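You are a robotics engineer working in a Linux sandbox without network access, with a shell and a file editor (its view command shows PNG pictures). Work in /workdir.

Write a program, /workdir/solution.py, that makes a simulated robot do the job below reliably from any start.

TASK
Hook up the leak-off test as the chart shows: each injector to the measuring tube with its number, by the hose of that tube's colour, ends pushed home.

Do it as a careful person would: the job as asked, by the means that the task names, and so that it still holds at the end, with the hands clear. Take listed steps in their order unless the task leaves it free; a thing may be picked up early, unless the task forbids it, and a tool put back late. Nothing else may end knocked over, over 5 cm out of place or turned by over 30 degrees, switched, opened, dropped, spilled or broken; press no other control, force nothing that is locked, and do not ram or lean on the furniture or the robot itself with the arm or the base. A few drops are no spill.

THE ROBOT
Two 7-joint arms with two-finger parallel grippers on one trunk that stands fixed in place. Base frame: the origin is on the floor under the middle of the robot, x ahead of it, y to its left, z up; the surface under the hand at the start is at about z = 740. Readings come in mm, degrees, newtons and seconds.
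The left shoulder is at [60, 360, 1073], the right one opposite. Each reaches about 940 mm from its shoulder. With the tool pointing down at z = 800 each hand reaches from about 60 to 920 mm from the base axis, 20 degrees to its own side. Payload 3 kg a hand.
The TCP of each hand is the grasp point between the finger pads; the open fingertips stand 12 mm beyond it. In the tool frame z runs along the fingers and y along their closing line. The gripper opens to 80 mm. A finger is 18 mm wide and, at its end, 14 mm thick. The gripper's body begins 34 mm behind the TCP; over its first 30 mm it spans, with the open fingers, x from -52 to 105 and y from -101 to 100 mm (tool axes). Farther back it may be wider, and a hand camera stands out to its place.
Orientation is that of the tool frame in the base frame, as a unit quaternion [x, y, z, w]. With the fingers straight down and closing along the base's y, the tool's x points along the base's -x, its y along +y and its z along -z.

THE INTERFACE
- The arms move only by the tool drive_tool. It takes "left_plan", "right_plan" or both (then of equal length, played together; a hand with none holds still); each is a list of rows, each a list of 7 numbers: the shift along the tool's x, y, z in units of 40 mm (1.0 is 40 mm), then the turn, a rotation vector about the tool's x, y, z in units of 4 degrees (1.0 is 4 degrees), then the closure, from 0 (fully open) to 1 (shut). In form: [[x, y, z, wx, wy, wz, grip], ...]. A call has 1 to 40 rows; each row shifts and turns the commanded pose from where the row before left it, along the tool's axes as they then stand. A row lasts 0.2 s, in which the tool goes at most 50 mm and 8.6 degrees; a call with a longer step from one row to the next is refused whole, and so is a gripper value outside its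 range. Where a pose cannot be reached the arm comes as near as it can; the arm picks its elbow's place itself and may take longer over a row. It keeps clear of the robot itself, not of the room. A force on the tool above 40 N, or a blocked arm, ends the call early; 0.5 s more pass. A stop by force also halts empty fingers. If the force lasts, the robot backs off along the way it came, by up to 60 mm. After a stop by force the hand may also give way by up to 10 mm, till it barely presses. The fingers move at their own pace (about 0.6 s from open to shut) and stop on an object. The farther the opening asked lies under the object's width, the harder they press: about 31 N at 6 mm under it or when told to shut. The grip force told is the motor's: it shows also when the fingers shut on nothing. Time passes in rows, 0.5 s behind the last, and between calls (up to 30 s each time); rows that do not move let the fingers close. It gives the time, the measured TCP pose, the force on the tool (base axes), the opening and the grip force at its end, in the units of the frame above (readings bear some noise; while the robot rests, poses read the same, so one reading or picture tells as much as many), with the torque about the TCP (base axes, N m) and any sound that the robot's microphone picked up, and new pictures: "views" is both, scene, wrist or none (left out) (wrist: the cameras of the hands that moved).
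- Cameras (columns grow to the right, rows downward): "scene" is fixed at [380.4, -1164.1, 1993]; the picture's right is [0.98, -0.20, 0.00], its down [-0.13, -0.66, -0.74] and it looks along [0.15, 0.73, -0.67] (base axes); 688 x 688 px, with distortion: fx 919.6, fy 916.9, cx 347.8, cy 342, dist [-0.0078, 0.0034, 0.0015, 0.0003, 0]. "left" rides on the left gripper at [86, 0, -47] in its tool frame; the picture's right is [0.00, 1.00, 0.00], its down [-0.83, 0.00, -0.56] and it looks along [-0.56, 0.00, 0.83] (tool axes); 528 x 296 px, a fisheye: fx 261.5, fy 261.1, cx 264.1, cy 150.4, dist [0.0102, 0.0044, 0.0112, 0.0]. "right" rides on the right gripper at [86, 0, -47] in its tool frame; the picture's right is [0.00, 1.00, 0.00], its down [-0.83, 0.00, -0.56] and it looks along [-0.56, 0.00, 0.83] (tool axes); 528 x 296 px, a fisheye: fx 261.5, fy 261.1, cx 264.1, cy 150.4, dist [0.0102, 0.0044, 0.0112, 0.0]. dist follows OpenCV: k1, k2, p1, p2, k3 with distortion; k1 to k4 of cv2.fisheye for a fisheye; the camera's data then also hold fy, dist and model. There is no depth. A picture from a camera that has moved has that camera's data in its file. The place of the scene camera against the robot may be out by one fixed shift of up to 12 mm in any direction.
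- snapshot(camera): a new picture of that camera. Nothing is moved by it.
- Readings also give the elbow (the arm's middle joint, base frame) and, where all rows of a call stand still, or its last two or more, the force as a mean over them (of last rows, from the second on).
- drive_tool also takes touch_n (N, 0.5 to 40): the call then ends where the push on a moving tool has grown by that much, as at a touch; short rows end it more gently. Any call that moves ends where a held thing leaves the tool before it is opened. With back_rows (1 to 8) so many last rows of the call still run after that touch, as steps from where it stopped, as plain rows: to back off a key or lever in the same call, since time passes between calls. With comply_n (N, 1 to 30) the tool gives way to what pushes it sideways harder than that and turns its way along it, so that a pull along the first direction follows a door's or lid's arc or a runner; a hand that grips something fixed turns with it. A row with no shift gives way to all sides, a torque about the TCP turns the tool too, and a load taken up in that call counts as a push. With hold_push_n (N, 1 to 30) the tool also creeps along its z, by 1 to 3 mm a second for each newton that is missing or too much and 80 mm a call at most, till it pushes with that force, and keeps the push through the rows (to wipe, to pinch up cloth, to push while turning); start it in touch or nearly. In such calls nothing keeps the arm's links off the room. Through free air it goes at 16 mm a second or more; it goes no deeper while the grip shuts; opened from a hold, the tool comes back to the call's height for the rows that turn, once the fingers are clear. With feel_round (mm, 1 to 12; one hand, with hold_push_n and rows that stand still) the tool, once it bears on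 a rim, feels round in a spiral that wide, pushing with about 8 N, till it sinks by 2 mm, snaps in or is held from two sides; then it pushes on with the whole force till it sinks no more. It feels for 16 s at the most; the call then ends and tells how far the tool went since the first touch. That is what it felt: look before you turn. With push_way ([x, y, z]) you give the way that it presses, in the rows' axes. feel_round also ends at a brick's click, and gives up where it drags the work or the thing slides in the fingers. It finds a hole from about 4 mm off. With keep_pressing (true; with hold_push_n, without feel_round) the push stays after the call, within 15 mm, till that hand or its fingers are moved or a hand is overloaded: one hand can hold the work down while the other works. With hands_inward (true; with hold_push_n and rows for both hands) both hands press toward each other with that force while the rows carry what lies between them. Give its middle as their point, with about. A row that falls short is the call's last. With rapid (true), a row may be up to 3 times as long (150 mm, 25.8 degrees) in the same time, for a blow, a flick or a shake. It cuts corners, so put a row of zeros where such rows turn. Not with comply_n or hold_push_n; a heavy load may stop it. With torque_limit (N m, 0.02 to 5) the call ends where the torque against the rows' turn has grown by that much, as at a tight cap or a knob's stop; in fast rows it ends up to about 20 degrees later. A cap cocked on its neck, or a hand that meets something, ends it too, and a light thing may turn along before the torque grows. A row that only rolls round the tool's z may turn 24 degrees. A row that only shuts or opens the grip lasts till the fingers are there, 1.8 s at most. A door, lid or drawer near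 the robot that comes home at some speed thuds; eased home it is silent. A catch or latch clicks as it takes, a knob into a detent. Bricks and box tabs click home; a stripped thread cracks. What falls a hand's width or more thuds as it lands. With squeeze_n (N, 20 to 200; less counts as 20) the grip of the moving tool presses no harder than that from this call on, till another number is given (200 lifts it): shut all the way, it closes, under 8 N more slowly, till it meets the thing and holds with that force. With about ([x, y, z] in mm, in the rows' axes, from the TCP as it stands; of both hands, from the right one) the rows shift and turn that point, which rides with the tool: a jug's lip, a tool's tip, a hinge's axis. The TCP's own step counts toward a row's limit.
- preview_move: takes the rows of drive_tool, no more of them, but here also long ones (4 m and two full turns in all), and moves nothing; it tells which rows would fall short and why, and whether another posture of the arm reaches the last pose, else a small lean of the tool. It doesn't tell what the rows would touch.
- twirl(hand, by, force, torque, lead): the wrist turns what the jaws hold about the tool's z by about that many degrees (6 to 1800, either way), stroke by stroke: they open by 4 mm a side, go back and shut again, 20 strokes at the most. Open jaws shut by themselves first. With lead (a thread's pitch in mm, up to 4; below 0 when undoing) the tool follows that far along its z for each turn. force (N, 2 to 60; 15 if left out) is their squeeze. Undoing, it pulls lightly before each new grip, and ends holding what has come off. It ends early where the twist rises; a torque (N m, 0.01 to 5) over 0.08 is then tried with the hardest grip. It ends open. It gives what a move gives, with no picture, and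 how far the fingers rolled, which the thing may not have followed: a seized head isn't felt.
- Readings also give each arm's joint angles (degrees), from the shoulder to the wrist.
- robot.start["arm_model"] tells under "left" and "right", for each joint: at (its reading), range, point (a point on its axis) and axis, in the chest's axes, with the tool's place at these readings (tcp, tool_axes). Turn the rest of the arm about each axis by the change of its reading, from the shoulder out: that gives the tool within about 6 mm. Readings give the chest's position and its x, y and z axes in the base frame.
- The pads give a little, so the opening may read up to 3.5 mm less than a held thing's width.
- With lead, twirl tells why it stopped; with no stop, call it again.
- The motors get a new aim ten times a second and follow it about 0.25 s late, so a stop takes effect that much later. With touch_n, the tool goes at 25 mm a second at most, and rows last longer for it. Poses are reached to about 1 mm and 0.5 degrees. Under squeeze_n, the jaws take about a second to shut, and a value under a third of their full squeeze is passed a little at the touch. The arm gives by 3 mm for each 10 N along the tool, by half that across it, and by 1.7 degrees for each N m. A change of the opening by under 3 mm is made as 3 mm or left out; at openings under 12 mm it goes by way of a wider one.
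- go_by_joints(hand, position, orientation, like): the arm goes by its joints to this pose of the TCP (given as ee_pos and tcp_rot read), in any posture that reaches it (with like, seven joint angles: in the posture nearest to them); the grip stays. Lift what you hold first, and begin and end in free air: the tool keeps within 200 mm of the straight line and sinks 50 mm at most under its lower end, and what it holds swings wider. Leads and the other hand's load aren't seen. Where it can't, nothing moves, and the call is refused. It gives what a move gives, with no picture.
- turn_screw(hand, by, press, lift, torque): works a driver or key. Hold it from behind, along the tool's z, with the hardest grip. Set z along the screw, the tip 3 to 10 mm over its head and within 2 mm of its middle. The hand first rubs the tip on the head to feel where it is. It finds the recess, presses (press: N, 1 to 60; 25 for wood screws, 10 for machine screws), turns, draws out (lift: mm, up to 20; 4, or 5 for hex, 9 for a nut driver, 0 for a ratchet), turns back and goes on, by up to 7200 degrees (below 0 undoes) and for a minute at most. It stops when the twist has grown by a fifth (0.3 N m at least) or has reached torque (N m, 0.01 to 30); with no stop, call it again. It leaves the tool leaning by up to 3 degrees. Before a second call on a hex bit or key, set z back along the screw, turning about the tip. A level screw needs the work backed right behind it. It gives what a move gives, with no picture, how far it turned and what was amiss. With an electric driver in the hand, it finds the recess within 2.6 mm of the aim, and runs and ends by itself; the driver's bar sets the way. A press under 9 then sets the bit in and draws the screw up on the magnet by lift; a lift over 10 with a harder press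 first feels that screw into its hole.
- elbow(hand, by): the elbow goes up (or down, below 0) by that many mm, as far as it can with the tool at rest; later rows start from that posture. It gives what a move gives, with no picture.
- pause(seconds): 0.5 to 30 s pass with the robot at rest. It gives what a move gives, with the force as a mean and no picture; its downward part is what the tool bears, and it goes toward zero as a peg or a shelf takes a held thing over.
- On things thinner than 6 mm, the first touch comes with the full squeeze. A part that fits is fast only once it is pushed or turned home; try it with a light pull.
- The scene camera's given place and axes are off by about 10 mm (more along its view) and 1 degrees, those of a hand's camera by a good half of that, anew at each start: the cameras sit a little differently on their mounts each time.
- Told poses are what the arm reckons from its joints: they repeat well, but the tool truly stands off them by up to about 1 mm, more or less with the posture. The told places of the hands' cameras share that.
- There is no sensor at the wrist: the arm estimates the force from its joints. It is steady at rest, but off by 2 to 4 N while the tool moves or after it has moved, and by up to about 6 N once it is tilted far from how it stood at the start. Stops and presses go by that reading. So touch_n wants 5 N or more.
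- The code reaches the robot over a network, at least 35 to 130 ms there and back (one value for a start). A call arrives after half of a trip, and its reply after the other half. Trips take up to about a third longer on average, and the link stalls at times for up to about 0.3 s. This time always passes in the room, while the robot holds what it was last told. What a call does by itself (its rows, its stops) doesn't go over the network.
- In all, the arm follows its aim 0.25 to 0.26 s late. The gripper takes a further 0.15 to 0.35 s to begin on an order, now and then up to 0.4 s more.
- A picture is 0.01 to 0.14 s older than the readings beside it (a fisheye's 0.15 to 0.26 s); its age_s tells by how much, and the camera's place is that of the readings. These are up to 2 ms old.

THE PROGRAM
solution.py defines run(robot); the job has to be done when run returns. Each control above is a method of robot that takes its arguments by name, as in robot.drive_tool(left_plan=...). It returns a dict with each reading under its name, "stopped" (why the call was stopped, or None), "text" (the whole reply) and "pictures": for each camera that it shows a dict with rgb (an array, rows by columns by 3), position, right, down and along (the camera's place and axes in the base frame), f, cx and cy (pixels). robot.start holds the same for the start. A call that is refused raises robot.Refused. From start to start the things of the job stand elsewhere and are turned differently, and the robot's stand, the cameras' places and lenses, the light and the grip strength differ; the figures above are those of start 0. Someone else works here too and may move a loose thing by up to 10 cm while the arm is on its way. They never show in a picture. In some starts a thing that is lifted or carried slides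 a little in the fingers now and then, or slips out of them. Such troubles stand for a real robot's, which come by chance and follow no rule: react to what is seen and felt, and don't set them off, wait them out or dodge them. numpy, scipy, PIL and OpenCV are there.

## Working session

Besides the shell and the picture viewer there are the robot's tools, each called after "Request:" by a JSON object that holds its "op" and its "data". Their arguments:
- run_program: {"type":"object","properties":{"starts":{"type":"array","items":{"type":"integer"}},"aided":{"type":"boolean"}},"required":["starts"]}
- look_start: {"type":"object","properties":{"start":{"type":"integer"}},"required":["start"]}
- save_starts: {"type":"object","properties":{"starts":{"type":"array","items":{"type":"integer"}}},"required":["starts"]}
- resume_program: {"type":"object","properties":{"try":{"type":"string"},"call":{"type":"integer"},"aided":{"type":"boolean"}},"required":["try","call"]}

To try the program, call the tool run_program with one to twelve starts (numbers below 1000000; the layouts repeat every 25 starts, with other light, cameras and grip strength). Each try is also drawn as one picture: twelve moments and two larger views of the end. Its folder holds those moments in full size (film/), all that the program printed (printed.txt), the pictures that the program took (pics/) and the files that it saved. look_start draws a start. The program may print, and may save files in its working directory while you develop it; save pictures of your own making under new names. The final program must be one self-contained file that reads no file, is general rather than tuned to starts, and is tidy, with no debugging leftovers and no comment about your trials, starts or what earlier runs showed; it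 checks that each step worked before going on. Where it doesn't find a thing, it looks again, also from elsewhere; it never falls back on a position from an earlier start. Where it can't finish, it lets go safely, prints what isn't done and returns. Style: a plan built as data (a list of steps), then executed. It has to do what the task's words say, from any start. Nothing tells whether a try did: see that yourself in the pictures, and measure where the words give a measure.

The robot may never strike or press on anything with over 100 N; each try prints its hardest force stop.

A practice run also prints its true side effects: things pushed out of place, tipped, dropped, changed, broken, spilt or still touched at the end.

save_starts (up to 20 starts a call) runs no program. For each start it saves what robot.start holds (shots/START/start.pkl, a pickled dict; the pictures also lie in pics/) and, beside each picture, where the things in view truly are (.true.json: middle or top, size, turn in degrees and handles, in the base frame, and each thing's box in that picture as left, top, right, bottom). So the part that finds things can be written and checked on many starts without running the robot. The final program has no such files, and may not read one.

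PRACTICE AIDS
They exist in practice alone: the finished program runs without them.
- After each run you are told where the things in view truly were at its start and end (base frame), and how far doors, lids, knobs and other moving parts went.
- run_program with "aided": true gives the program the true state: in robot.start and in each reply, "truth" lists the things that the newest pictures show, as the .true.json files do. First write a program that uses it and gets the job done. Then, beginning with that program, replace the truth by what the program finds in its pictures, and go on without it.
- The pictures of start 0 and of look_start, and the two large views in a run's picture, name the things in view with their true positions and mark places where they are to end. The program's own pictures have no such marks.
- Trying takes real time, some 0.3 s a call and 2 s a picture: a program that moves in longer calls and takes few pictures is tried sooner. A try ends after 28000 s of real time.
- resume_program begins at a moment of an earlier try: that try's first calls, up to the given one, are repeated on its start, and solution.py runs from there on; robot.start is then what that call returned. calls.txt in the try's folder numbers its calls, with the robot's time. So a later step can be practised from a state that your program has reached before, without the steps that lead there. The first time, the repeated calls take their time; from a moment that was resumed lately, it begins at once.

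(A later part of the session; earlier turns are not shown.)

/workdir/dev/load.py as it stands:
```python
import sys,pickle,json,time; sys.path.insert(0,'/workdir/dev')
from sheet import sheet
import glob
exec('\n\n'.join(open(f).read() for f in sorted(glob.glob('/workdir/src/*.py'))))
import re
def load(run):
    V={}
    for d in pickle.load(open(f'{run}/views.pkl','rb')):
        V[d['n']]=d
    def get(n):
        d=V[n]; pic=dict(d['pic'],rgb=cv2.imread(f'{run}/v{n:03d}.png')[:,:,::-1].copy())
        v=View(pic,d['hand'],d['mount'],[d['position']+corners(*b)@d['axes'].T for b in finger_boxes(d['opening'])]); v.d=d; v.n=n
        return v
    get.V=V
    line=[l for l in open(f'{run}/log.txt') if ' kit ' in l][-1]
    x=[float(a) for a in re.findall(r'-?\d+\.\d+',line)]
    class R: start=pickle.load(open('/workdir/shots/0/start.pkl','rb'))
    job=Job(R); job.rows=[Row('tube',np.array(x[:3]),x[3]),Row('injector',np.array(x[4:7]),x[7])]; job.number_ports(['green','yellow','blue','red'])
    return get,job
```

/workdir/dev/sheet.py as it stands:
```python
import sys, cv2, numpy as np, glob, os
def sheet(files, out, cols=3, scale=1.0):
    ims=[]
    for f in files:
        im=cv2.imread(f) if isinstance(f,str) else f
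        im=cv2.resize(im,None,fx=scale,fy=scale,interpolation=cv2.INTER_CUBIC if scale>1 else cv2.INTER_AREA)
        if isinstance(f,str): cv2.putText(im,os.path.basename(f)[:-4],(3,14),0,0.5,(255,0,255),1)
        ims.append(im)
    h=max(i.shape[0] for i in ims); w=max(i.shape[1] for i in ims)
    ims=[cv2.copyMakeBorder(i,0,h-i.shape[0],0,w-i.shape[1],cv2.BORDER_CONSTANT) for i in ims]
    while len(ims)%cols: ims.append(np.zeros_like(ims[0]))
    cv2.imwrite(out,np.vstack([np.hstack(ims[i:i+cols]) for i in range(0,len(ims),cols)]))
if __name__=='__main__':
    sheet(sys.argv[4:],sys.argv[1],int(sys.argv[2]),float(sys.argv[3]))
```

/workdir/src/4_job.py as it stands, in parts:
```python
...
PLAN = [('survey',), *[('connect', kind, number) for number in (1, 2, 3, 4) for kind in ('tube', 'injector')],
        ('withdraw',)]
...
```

```bash
cd /workdir
cat > dev/lg.sh <<'E'
#!/bin/bash
awk -v a=${2:-0} -v b=${3:-9999} '{n=substr($1,2)+0; if(n>=a&&n<=b) print}' /workdir/runs/$1/log.txt | sed -E 's/\.0([],])/\1/g; s/, 747\]/]/g; s/ r-?0 / /g; s/, /,/g; s/ [0-9]+s +/ /; s/hand would fall short: row [0-9, ]*//; s/s0\.9[0-9]|s1\.00|s0\.00//g; s/ \)/)/g' | grep -v ' XX connect\| relocate [ti]\| plug [ti]' | cut -c1-${4:-170}
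E
chmod +x dev/lg.sh; dev/lg.sh 010_start0 33 215 | grep -v 'shut'
```

```text
#34 -> search [[End(r [493.7,-17.2] y80) End(r [543,-25.8] y81)] [v34]]
#36 examine R G(0,12,0) End(r [543,-25.8] y81)
#41 -> examine [End(r [544.4,-25.3] y81) [v39 v41]]
#51 !! drive_tool r  ['heard: snap']
#51 drive R P([740,-69,883] 0 12) err [-8.7,1.4,0] F [-26.2,-3.6,5.9] o 12.50 {'step': 2,'touch_n': 30}
#55 connect injector 1
#57 -> search [[End(r [476.1,25.4] y109)] [v57]]
#59 examine L G(180,-40,0) End(r [476.1,25.4] y109)
#64 -> examine [End(r [475.2,26.4] y109) [v62 v64]]
#74 !! drive_tool l  ['heard: snap']
#74 drive L P([744,52,875] 325 50) err [-0.7,0.4,9.1] F [-6.8,-3.7,17.3] o 12.50 {'step': 2,'touch_n': 30}
#78 connect tube 2
#80 -> search [[End(b [664,194.1] y-99) End(b [614.4,201.8] y-100)] [v80]]
#81 examine L G(0,0,20) Pc(b [632.2,311.7,742.5] y-97)
#86 -> examine [Pc(b [631.2,311.8,744] y-97) [v84 v86]]
#91 !! drive_tool l d): the force on the tool changed by as much as w ["stopped in row 4 (left hand): the force on the tool changed by as much as was asked; the commanded
#91 drive L P([532,278,752] -97 0) err [-0.6,0.2,4.4] F [-2.9,0.8,3.6] o 3.40 {'step': 4,'touch_n': 12}
#93 -> relocate End(b [514.7,169] y-100)
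#95 -> search [[End(b [666,188.8] y-72) End(b [514.7,169.3] y-99)] [v95]]
#97 preview r right (row 4: joint 7 at its end (1 is at the shoulder); short by 4.0 mm and 1.0 degrees; another posture of 
#98 preview r right (row 4: joint 7 at its end (1 is at the shoulder); short by 14.0 mm and 2.0 degrees; another posture of
#99 examine L G(0,12,0) End(b [514.7,169.3] y-99)
#104 -> examine [End(b [513.8,168.9,746.6] y-100 r-19) [v102 v104]]
#105 examine L G(180,0,0) End(b [514.7,169.3] y-99)
#109 -> examine [End(b [515.6,171.2,745.6] y-100 r13) [v107 v109]]
#114 drive L P([515,89,753] 81 0) err [0.4,-0.7,3.6] F [-4,1.5,9.5] o 12.50 {'step': 4,'touch_n': 12}
#116 -> relocate End(b [514.7,89] y-99)
#118 -> search [[End(b [675.2,181.6] y-53) End(b [515.4,86.7] y-90)] [v118]]
#120 examine R G(0,12,0) End(b [515.4,86.7] y-90)
#124 -> examine [End(b [516,86,743.6] y-92 r13) [v122 v124]]
#126 examine L G(180,0,0) End(b [515.4,86.7] y-90)
#130 -> examine [End(b [516.4,88.4] y-91 r16) [v128 v130]]
#135 !! drive_tool l d): the force on the tool changed by as much as w ["stopped in row 4 (left hand): the force on the tool changed by as much as was asked; the commande
#135 drive L P([515,29,753] 90 0) err [0.5,-0,4.3] F [-0.7,1.9,0.8] o 12.50 {'step': 4,'touch_n': 12}
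#137 -> relocate End(b [514.7,29] y-90)
#137 connect tube 2
#139 -> search [[End(b [675.4,181.7] y-53) End(b [515.1,30.2] y-86)] [v139]]
#141 examine R G(0,12,0) End(b [515.1,30.2] y-86)
#145 -> examine [End(b [515.7,29.8,745.3] y-88 r17) [v143 v145]]
#147 examine L G(0,0,0) End(b [515.1,30.2] y-86)
#151 -> examine [End(b [515.1,29.3,744.1] y-88 r15) [v149 v151]]
#153 drive L P([515,30,750] -88 15) err [-0.3,-0.4,3.8] F [-2.9,-0.5,4.6] o 26.20 {'step': 5,'touch_n': 15}
#156 drive L P([515,-31,753] -86 0) err [-0.3,0.1,3.4] F [-4,2.4,7.2] o 12.50 {'step': 4,'touch_n': 12}
#158 -> relocate End(b [514.7,-31] y-86)
#160 -> search [[End(b [676.3,191.3] y-52) End(b [516.5,-10.8] y-85)] [v160]]
#162 examine R G(0,12,0) End(b [516.5,-10.8] y-85)
#166 -> examine [End(b [516.8,-11.6,745.6] y-82 r-21) [v164 v166]]
#167 drive R P([380,-520,1080] 0 0) err [-1.2,2.4,-1.7] F [-0.3,-0.5,1.4] o 26.60 
#169 examine L G(0,0,0) End(b [516.5,-10.8] y-85)
#173 -> examine [End(b [516.2,-11.3] y-83 r-23) [v171 v173]]
#178 drive L P([535,-71,753] -85 0) err [0.5,-0.7,4.2] F [2.1,-1,7.6] o 12.50 {'step': 4,'touch_n': 12}
#180 -> relocate End(b [534.7,-71] y-85)
#183 -> search [[End(b [673.7,197.1] y-42) End(b [548.1,39.2] y-67)] [v183]]
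#184 examine R G(0,12,0) End(b [548.1,39.2] y-67)
#185 drive R P([582,37,902] -67 -15) err [-1.7,1.1,2.5] F [-0.1,0.5,2] o 26.60 
#189 -> examine [End(b [548.5,39,745.7] y-69 r15) [v187 v189]]
#190 drive R P([380,-520,1080] 0 0) err [-3.5,1.3,-1.4] F [-1,-0.8,3.1] o 26.60 
#192 examine L G(0,0,0) End(b [548.1,39.2] y-67)
#196 -> examine [End(b [547.9,38.9,745.6] y-68 r15) [v194 v196]]
#201 drive L P([555,-11,753] -67 0) err [-0,0.7,3.7] F [-3.8,2.2,6.8] o 12.50 {'step': 4,'touch_n': 12}
#203 -> relocate End(b [554.7,-11] y-67)
#203 connect injector 2
#205 -> search [[End(b [673.4,200.7] y-41) End(b [554.6,-7.7] y-68)] [v205]]
#206 examine L G(180,-40,0) End(b [554.6,-7.7] y-68)
#210 -> examine [End(b [554.6,-6.6,748.1] y-72 r21) [v208 v210]]
#211 examine L G(0,0,40) End(b [554.6,-7.7] y-68)
```

```bash
cd /workdir && cat > dev/ov.sh <<'E'
#!/bin/bash
# overview pictures (first of each search) of a run between two call numbers
cd /workdir; N=$(dev/lg.sh $1 ${2:-0} ${3:-9999} 999 | grep -- '-> search' | sed -E 's/.*\[v([0-9]+)[] ].*/\1/' | head -${4:-12})
python3 dev/sheet.py v/a.png 3 ${5:-1} $(for n in $N; do printf 'runs/%s/v%03d.png ' $1 $n; done)
E
chmod +x dev/ov.sh; dev/ov.sh 010_start9 0 330 9; mv v/a.png v/b.png; dev/ov.sh 010_start13 0 200 6;  dev/lg.sh 010_start9 33 200 | grep -v 'shut\|search\|-> exam' | cut -c1-130 | head -40; dev/lg.sh 010_start13 30 125 | grep -v 'search' | cut -c1-150
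```

```text
#36 examine R G(0,12,0) End(r [554.9,90.2] y86)
#51 !! drive_tool r and): the force on the tool changed by as much as ["stopped in row 10 (right hand): the force on the tool chan
#51 drive R P([738,33,881] 0 12) err [-16.3,1.3,0.2] F [-0.8,1,-1.7] o 12.70 {'step': 2,'touch_n': 30}
#51 XX push_home the hose end did not snap home
#56 connect tube 1
#57 drive R P([380,-520,1080] 0 0) err [-4,-0.4,-3.8] F [-0.3,0.8,-0.5] o 26.70 
#62 examine R G(0,12,0) End(r [555.9,92.9] y97)
#76 !! drive_tool r  ['heard: snap']
#76 drive R P([738,32,881] 0 12) err [-8.7,0.4,-0.4] F [-27.4,-9.5,2.9] o 13.00 {'step': 2,'touch_n': 30}
#80 connect injector 1
#84 examine L G(180,-40,0) End(r [511.8,125.9] y85)
#99 !! drive_tool l  ['heard: snap']
#99 drive L P([741,154,874] 325 50) err [1.5,-2.9,9.2] F [1,-3,15.5] o 12.70 {'step': 2,'touch_n': 30}
#103 connect tube 2
#106 examine L G(0,12,0) End(b [582,262.4] y-95)
#111 examine L G(180,0,0) End(b [582,262.4] y-95)
#120 !! drive_tool l d): the force on the tool changed by as much as w ["stopped in row 4 (left hand): the force on the tool chang
#120 drive L P([553,270,753] 85 0) err [0.4,-1,2.6] F [-1.2,1.2,-0.1] o 12.70 {'step': 4,'touch_n': 12}
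#122 -> relocate End(b [553.3,270.6] y-95)
#125 examine L G(0,12,0) End(b [553.3,270.1] y-98)
#130 examine L G(0,0,0) End(b [553.3,270.1] y-98)
#139 drive L P([573,250,753] -73 0) err [0.5,-0.7,3.3] F [-1.5,-0.6,5.8] o 12.70 {'step': 4,'touch_n': 12}
#141 -> relocate End(b [573.3,250.6] y-73)
#144 examine L G(0,12,0) End(b [571.8,251.8] y-87)
#149 examine L G(0,0,0) End(b [571.8,251.8] y-87)
#155 drive L P([573,247,751] -86 -17) err [0.4,-0.8,2.9] F [-0.8,2.5,6.5] o 27.00 {'step': 5,'touch_n': 15}
#158 drive L P([594,210,753] -37 0) err [0.6,-1,3.3] F [-1.4,0.8,4.9] o 12.70 {'step': 4,'touch_n': 12}
#160 -> relocate End(b [593.3,210.6] y-37)
#160 connect tube 2
#163 examine L G(0,12,0) End(b [592.1,210.2] y-62)
#168 examine L G(0,0,0) End(b [592.1,210.2] y-62)
#177 !! drive_tool l  ['heard: thud,thud']
#177 drive L P([514,30,753] -62 0) err [0.6,-1.1,3.9] F [-0.6,2.1,5.3] o 12.70 {'step': 4,'touch_n': 12}
#179 -> relocate End(b [513.3,30.6] y-62)
#183 examine R G(0,12,0) End(b [630.2,214.8] y-5 s0.88)
#184 !! drive_tool r  ['right hand out of reach,approached as far as the arm can: row 18 (row 18: the arm is stretched; short by 4
#184 drive R P([648,243,832] -5 -15) err [-33.2,-81.3,154.1] F [-0.1,-0.7,0.2] o 27.00 
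#185 !! drive_tool r  ['right hand out of reach,approached as far as the arm can: row 1 (row 1: the arm is stretched; short by 42.
#185 drive R P([648,243,832] -5 -15) err [-33.2,-80.3,151] F [0.7,-0.3,1.1] o 27.00 
#185 XX examine the right hand did not get where it was sent
#32 kit [[[793.9,-180.4,874.8] 0.06] [[799.7,94.7,865.2] 0.08]] [[2.8,4.6,-9,0.4,0.2,-0.4] [1.3,-4.4,-3.4,-0.4,-0.1,-0.8]] [green yellow blue red]
#32 connect tube 1
#36 examine R G(0,0,0) Pc(r [657.8,-79.1,742.5] y23)
#41 -> examine [Pc(r [657.8,-79.1,742.5] y15) [v39 v41]]
#44 shut R P([658,-79,752] 15 0) err [0.1,0.7,0.6] F [1.6,1.6,0.3] o 3.40
#48 -> relocate End(r [603.9,-20.4] y101)
#51 examine R G(0,12,0) End(r [602.7,-18.6] y115)
#56 -> examine [End(r [603,-17.9] y117) [v54 v56]]
#59 shut R P([604,-20,755] 117 12) err [-0.1,0.6,0.8] F [1.7,1.6,-0.8] o 12.40
#66 !! drive_tool r and): the force on the tool changed by as much as ["stopped in row 10 (right hand): the force on the tool changed by as much as wa
#66 drive R P([788,-118,882] 0 12) err [-13.2,1.1,2.2] F [5.4,2.5,-3.8] o 12.40 {'step': 2,'touch_n': 30}
#66 XX push_home the hose end did not snap home
#71 connect tube 1
#74 examine R G(0,12,0) End(r [605.1,-15.8] y110)
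#78 -> examine [End(r [605.7,-15.3] y111) [v76 v78]]
#81 shut R P([606,-17,755] 111 12) err [-0.9,0.2,-0.9] F [-0.4,-0.2,-0.4] o 12.80
#88 !! drive_tool r  ['heard: snap']
#88 drive R P([790,-117,884] 0 12) err [-9.4,-0.2,-1.6] F [-28.5,-4.5,2.6] o 12.80 {'step': 2,'touch_n': 30}
#92 connect injector 1
#95 examine R G(0,0,0) Pc(r [687.8,-109.4,742.5] y31)
#100 -> examine [Pc(r [687.8,-109.4] y23) [v98 v100]]
#102 drive R P([688,-109,752] 23 0) err [-0.9,0.7,3.2] F [-0.6,-1,7.8] o 17.60 {'step': 5,'touch_n': 15}
#103 shut R P([688,-109,752] 23 0) err [-2,0.6,0.1] F [-1.9,1,2] o 0.00
#105 XX pick the grip on the red hose reads 0 mm
#105 connect injector 1
#108 examine R G(0,0,0) Pc(r [686.9,-140.1,742.5] y24)
#112 -> examine [Pc(r [686.4,-139.2,745.5] y16) [v110 v112]]
#114 drive R P([687,-139,752] 16 0) err [-1,0.3,4] F [-0.2,-2.3,9.4] o 18.00 {'step': 5,'touch_n': 15}
#115 shut R P([687,-139,752] 16 0) err [-0.9,1.9,4.3] F [-1.3,2.7,8.2] o 3.10
#116 !! drive_tool r nd): the force on the tool passed its limit at 49 ['heard: pop,thud','stopped in row 9 (right hand): the force on the tool passed
#116 drive R P([545,-102,762] 24 0) err [33.8,-6.2,75.7] F [-1.2,0.8,-0.9] o 3.10 
#116 XX carry the right arm was stopped: stopped in row 9 (right hand): the force on the tool passed its limit at 49 N (the readings are from after th
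#116 connect tube 2
#120 examine L G(0,0,0) Pc(b [753.8,301.1,742.5] y-96)
#125 -> examine [Pc(b [752.8,301.2,745.5] y-96 s0.86) [v123 v125]]
```

View /workdir/v/b.png

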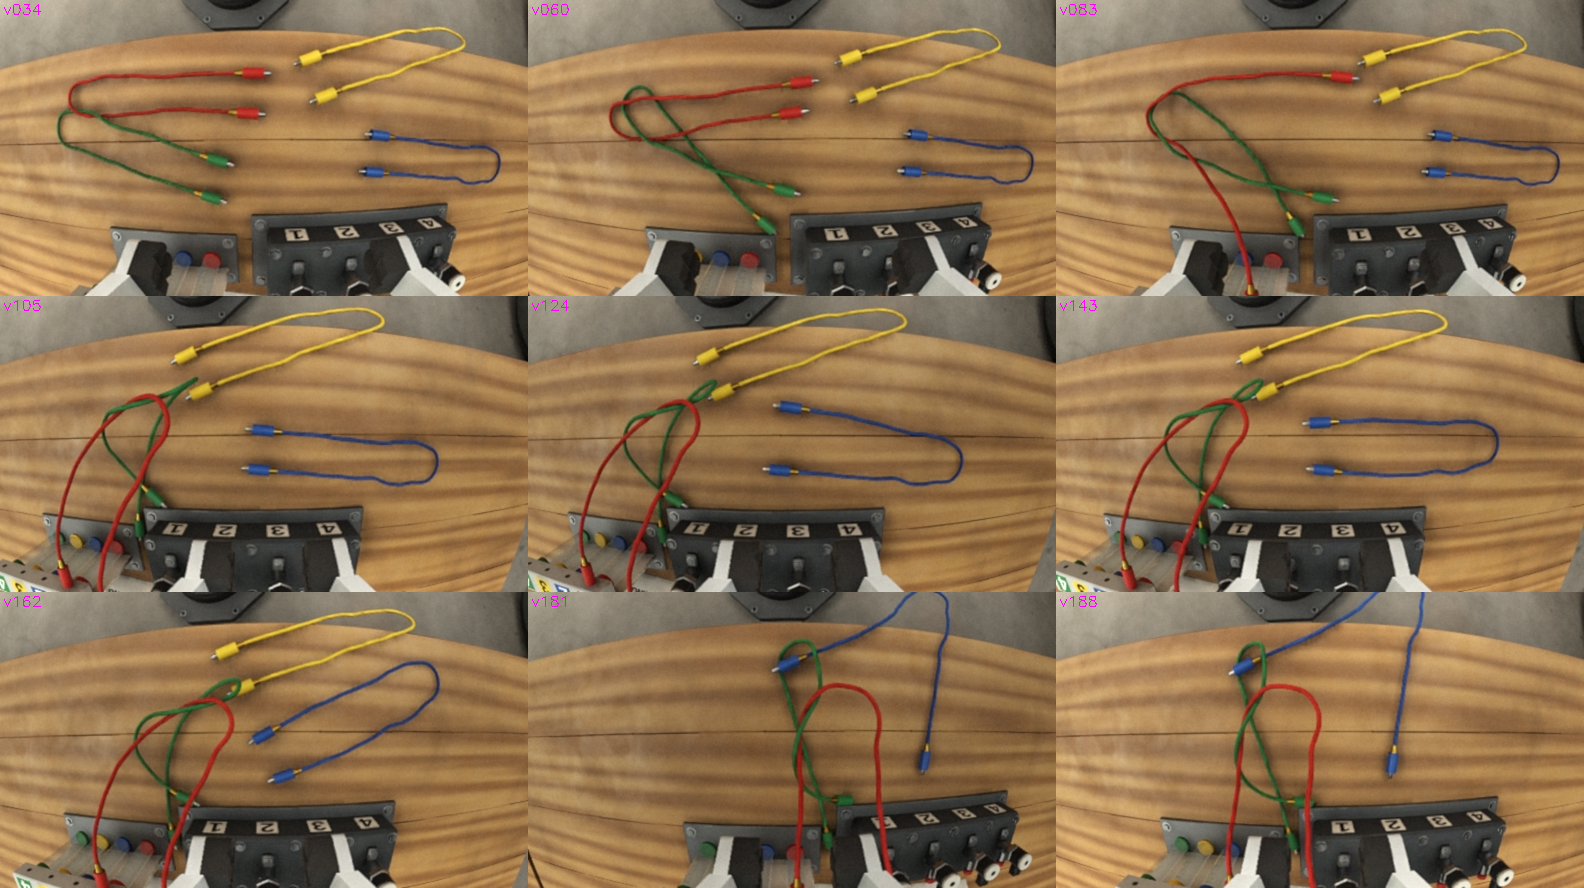

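View /workdir/v/a.png

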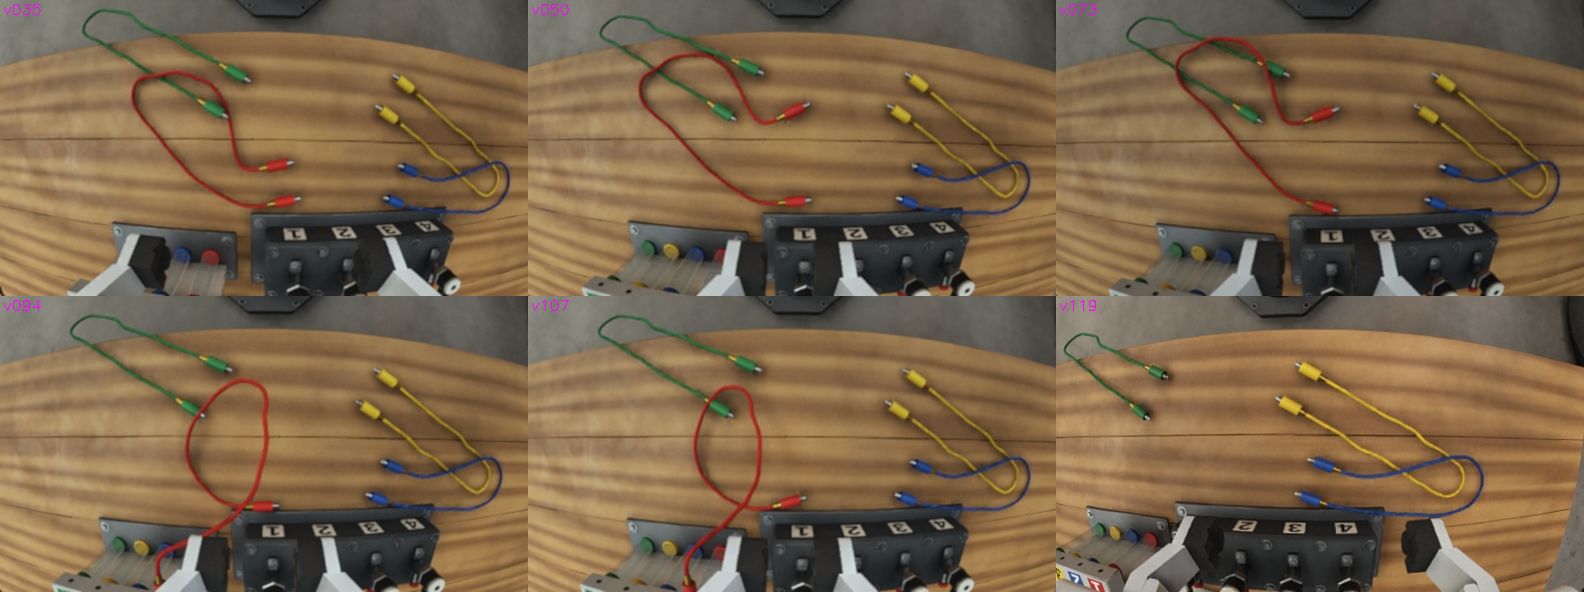

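```bash
cd /workdir
cat > dev/top.py <<'E'
import sys,json,cv2,numpy as np; sys.path.insert(0,'dev')
from sheet import sheet
def top(png,s=0.27):
    c=json.load(open(png[:-4]+'.json')); im=cv2.imread(png)
    xs=np.arange(1050,380,-1/s); ys=np.arange(950,-950,-1/s)
    P=np.stack([*np.meshgrid(xs,ys,indexing='ij'),np.full((len(xs),len(ys)),742.)],-1)-np.array(c['position'])
    L=P@np.array([c['right'],c['down'],c['along']]).T
    u=c['cx']+c['f']*L[...,0]/L[...,2]; v=c['cy']+c.get('fy',c['f'])*L[...,1]/L[...,2]
    o=cv2.remap(im,u.astype('f4'),v.astype('f4'),cv2.INTER_LINEAR)
    for y in (-600,-300,0,300,600): cv2.line(o,(int((950-y)*s),0),(int((950-y)*s),6),(255,0,255),1)
    return o
ims=[]
for s in range(1,25):
    o=top(f'shots/{s}/pics/000_scene.png'); cv2.putText(o,str(s),(3,14),0,0.5,(255,0,255),1); ims.append(o)
sheet(ims,'v/a.png',3,1)
E
python3 dev/top.py
```

```text
(no output)
```

View /workdir/v/a.png

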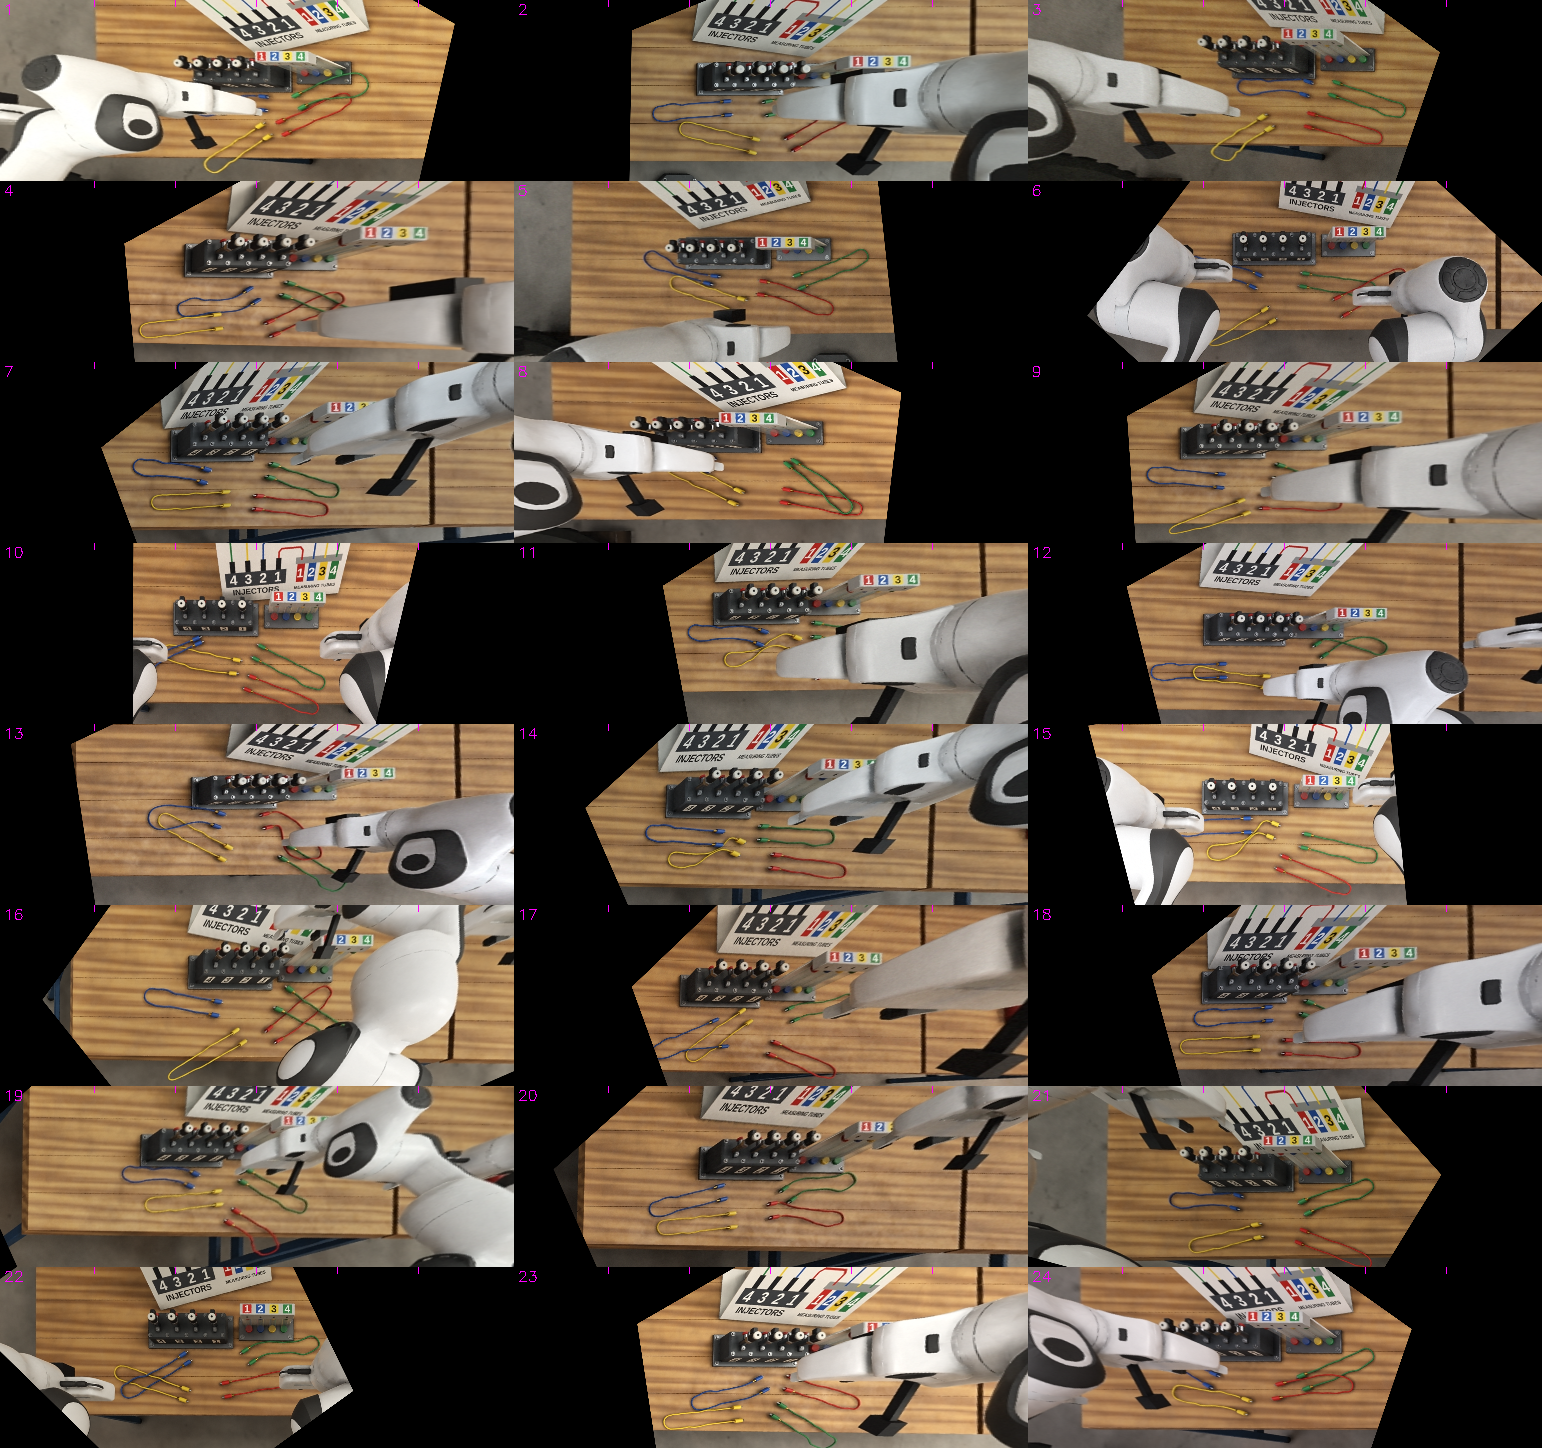

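```bash
cd /workdir && ls . dev src runs && cat src/1_base.py && cat src/3_arm.py
```

```text
.:
dev
pics
runs
shots
solution.py
src
start0
v

dev:
build.sh
cam.py
debug.py
kin.py
lg.sh
lib0.py
load.py
mont.py
ov.sh
sheet.py
t1.py
t2.py
t3.py
t4.py
t5.py
t6.py
t7.py
t8.py
t9.py
top.py

runs:
002_start1
004_start0
005_start0
005_start1
005_start21
005_start22
005_start3
005_start9
006_start0
007_start0
008_start0
009_start0
010_start0
010_start13
010_start3
010_start9

src:
1_base.py
2_see.py
3_arm.py
4_job.py
"""Hooks up the injector leak-off test.

The hand cameras locate the tube and injector ports, and are calibrated on them.  Each hose
end is gripped by its sleeve and pushed into its port until it snaps home.  An end that
cannot be gripped that way where it lies is first laid on a free part of the bench.
Lengths are in mm, angles in degrees, positions in the base frame.
"""
import itertools
from dataclasses import dataclass, replace

import cv2
import numpy as np
from scipy.ndimage import map_coordinates
from scipy.optimize import least_squares, linear_sum_assignment
from scipy.spatial.transform import Rotation

X, Y, Z = np.eye(3)
COLOURS = ('red', 'blue', 'yellow', 'green')

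BENCH = 740.0
RADIUS, HALF, NOSE = 7.0, 13.0, 23.0    # a hose end: sleeve radius, half length, middle to tip
HOSE_RADIUS = 2.5
LYING = BENCH + RADIUS
CRUISE = 975.0                          # the tool clears the kit and its hoses at this height
SPAN = 470.0                            # how far a hose comfortably stretches
SPACING = {'tube': 42.0, 'injector': 65.0}
HEIGHT = {'tube': 135.0, 'injector': 125.0}
SOLIDS = {                              # boxes about the middle of each row of ports
    'tube': [((0, -86, -135), (28, 86, 12)), ((-24, -100, -135), (51, 100, -128))],
    'injector': [((-45, -136, -125), (45, 136, -61)), ((-60, -156, -125), (60, 156, -118)),
                 ((-30, -110, -65), (30, 110, -52)), ((-16, -114, -65), (30, 114, 0))],
}


class Setback(Exception):
    """An attempt did not work; the step may be tried again."""


def unit(vector):
    return vector / max(np.linalg.norm(vector), 1e-9)


def gap(a, b):
    return float(np.linalg.norm(np.subtract(a, b)))


def wrap(angle):
    return (angle + 180.0) % 360.0 - 180.0


def heading(yaw, rise=0.0):
    yaw, rise = np.radians([yaw, rise])
    return np.array([np.cos(yaw) * np.cos(rise), np.sin(yaw) * np.cos(rise), np.sin(rise)])


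def bearing(vector):
    return float(np.degrees(np.arctan2(vector[1], vector[0])))


def frame(yaw):
    return np.stack([heading(yaw), heading(yaw + 90), Z], axis=1)


def corners(low, high):
    return np.array(list(itertools.product(*zip(low, high))), float)


@dataclass
class Pose:
    """A tool pose with a level closing line; with a positive pitch the fingers lean toward yaw."""
    position: np.ndarray
    yaw: float = 0.0
    pitch: float = 0.0

    @property
    def axes(self):
        return np.stack([-heading(self.yaw, self.pitch), heading(self.yaw + 90),
                         heading(self.yaw, self.pitch - 90)], axis=1)

    def shifted(self, shift):
        return Pose(self.position + shift, self.yaw, self.pitch)

    def at_height(self, z):
        return self.shifted(Z * (z - self.position[2]))


def between(poses, step, turn):
    """Poses along a path, no farther apart than step and turn; the first one is left out."""
    for a, b in zip(poses, poses[1:]):
        shift, yaw, pitch = b.position - a.position, b.yaw - a.yaw, b.pitch - a.pitch
        count = int(max(np.linalg.norm(shift) / step, np.hypot(yaw, pitch) / turn)) + 1
        for share in np.arange(1, count + 1) / count:
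            yield Pose(a.position + shift * share, a.yaw + yaw * share, a.pitch + pitch * share)


@dataclass
class End:
    """A hose end: the middle of its sleeve, and where its tip points.

    With the hose's radius it stands for a piece of the hose itself.
    """
    colour: str
    centre: np.ndarray
    yaw: float
    rise: float = 0.0
    score: float = 0.0
    radius: float = RADIUS

    @property
    def axis(self):
        return heading(self.yaw, self.rise)

    @property
    def lying(self):
        return self.centre[2] == BENCH + self.radius and self.rise == 0


@dataclass
class Port:
    kind: str
    number: int
    mouth: np.ndarray
    yaw: float
    colour: str = ''
    done: bool = False

    @property
    def inward(self):
        return heading(self.yaw) if self.kind == 'tube' else -Z

    def seated(self, short=0.0):
        """The hose end as it sits in this port, or so far short of that."""
        return End(self.colour, self.mouth - self.inward * (HALF + short), self.yaw,
                   0.0 if self.kind == 'tube' else -90.0)

    def __str__(self):
        return f'{self.colour} hose to {self.kind} {self.number}'


@dataclass
class Row:
    """The four ports of the rack or of the injector block."""
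    kind: str
    centre: np.ndarray
    yaw: float = 0.0

    @property
    def mouths(self):
        return self.centre + np.outer(np.arange(4) - 1.5, heading(self.yaw + 90)) * SPACING[self.kind]

    def place(self, local):
        return self.centre + np.asarray(local, float) @ frame(self.yaw).T

    def clearance(self, points):
        """The least distance from the points to the solid parts that carry this row."""
        local = (points - self.centre) @ frame(self.yaw)
        return min(np.linalg.norm(local - np.clip(local, low, high), axis=1).min()
                   for low, high in SOLIDS[self.kind])


# ---------------------------------------------------------------- the arms

def lattice(low, high, step=14):
    return np.array(list(itertools.product(*[np.linspace(a, b, int((b - a) // step) + 2) for a, b in zip(low, high)])))


def finger_boxes(opening):
    """The pads and their brackets, as pairs of opposite corners in the tool frame."""
    half = opening / 2
    return [np.array(box) * (1, side, 1) for side in (-1, 1)
            for box in (((-9.5, half, -8), (9.5, half + 14, 12)), ((-11, half + 3, -34), (11, half + 30, -8)))]


HAND = np.vstack([lattice((-32, -101, -100), (32, 101, -34)), lattice((-52, -30, -110), (105, 30, -40)),
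                  lattice((-52, -52, -260), (52, 52, -100), 26),
                  *[lattice(*np.sort(box, axis=0), 9) for box in finger_boxes(34)]])


@dataclass
class Grip:
    """A way to hold a hose end across: the tool's yaw against the tip's, and its pitch over a lying end.

    With a skew the fingers come down askew, and turn the end into line as they shut.
    """
    turn: float
    lean: float
    skew: float = 0.0

    def gape(self, end):
        cos, sin = heading(abs(self.skew))[:2]
        return round((2 * end.radius + 18 * sin) / cos + 13)

    def pose(self, end):
        cos, sin = heading(abs(self.lean))[:2]
        above, behind = 12 * cos + 9 * sin + 1.3 - end.radius, 12 * sin + 9 * cos - 9.5
        if end.radius == HOSE_RADIUS:
            above = max(above - 1.0 - (end.centre[2] - BENCH - HOSE_RADIUS), 4.0)
        return Pose(end.centre + heading(end.yaw, end.rise + 90) * above - end.axis * behind,
                    end.yaw + self.turn + self.skew, self.lean + end.rise * heading(self.turn)[0])


class Arm:
    """Takes one hand through tool poses, and keeps track of where it was last told to be."""

    def __init__(self, robot, hand):
        self.robot, self.hand = robot, hand
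        self.side = 1 if hand == 'left' else -1
        self.mount = np.zeros(6)
        self.gape = 80.0
        self.sounds = []
        self.pose = Pose(np.zeros(3))
        self.read(robot.start)
        self.resync()

    def read(self, reply):
        self.position = np.array(reply[f'{self.hand}_ee_pos'], float)
        self.axes = Rotation.from_quat(reply[f'{self.hand}_tcp_rot']).as_matrix()
        self.force = np.array(reply[f'{self.hand}_force'], float)
        self.opening = reply[f'{self.hand}_opening']
        self.sounds += [line for line in reply.get('text', '').splitlines() if line.startswith('heard')]

    def heard(self, sound):
        return any(sound in line for line in self.sounds)

    def resync(self):
        yaw = self.pose.yaw + wrap(bearing(self.axes[:, 1]) - 90 - self.pose.yaw)
        pitch = np.degrees(np.arctan2(self.axes[:, 2] @ heading(yaw), -self.axes[2, 2]))
        self.pose = Pose(self.position, yaw, pitch)
        self.aim = self.position, self.axes

    def unwound(self, pose):
        """The same pose with its yaw inside the range of this wrist."""
        return Pose(pose.position, wrap(pose.yaw + 60 * self.side) - 60 * self.side, pose.pitch)

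    def slack(self, pose):
        """A rough measure of how far inside this arm's reach a pose lies."""
        wrist = pose.position - 207 * pose.axes[:, 2] - (60, 360 * self.side, 1073)
        spin = 180 - abs(self.unwound(pose).yaw + 60 * self.side)
        return min(705 - np.hypot(np.hypot(*wrist[:2]) - 88, wrist[2]), 3 * spin)

    def rows(self, poses, step, turn):
        (position, axes), rows = self.aim, []
        for pose in between([self.pose] + [self.unwound(pose) for pose in poses], step, turn):
            shift = (pose.position - position) @ axes / 40
            spin = Rotation.from_matrix(axes.T @ pose.axes).as_rotvec(degrees=True) / 4
            rows.append([float(value) for value in (*shift, *spin, 1 - self.gape / 80)])
            position, axes = pose.position, pose.axes
        return rows

    def reaches(self, poses):
        if min(self.slack(pose) for pose in poses) < -25:
            return False
        try:
            reply = self.robot.preview_move(**{f'{self.hand}_plan': self.rows(poses, 200, 45)})
        except self.robot.Refused:
            return False
        return 'every row is in reach' in reply['text']

    def drive(self, poses, step=46.0, turn=8.0, **options):
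        """Plays a path; returns why it was stopped, if it was."""
        rows = self.rows(list(poses) + [poses[-1]], step, turn)
        for first in range(0, len(rows), 40):
            reply = self.robot.drive_tool(**{f'{self.hand}_plan': rows[first:first + 40]}, **options)
            self.read(reply)
            if reply['stopped']:
                self.resync()
                return reply['stopped']
        self.pose = self.unwound(poses[-1])
        self.aim = self.pose.position, self.pose.axes
        return None

    def move(self, poses, step=46.0, turn=8.0):
        """Plays a path through free air and checks that the hand arrived."""
        for path in (poses, poses[-1:]):
            stopped = self.drive(path, step, turn)
            if stopped:
                raise Setback(f'the {self.hand} arm was stopped: {stopped}')
            if gap(self.position, self.pose.position) < 3.0:
                return
            self.resync()
        raise Setback(f'the {self.hand} hand did not get where it was sent')

    def route(self, start, goal, height=CRUISE):
        """A path that rises, crosses above everything on the bench, and comes down."""
        return [pose.at_height(max(pose.position[2], height)) for pose in (start, goal)] + [goal]

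    def travel(self, goal):
        self.move(self.route(self.pose, goal))

    def rest(self):
        goal = Pose(np.array([380.0, 520.0 * self.side, 1080.0]))
        if gap(self.position, goal.position) > 10:
            self.travel(goal)

    def jaws(self, gape):
        if gape != self.gape:
            self.gape = gape
            self.read(self.robot.drive_tool(**{f'{self.hand}_plan': [[0.0] * 6 + [1 - gape / 80]]}))

    def look(self):
        picture = self.robot.snapshot(camera=self.hand)['pictures'][self.hand]
        fingers = [self.position + corners(*box) @ self.axes.T for box in finger_boxes(self.opening)]
        return View(picture, self.hand, self.mount, fingers)

    def look_from(self, pose):
        self.travel(pose)
        return self.look()
```

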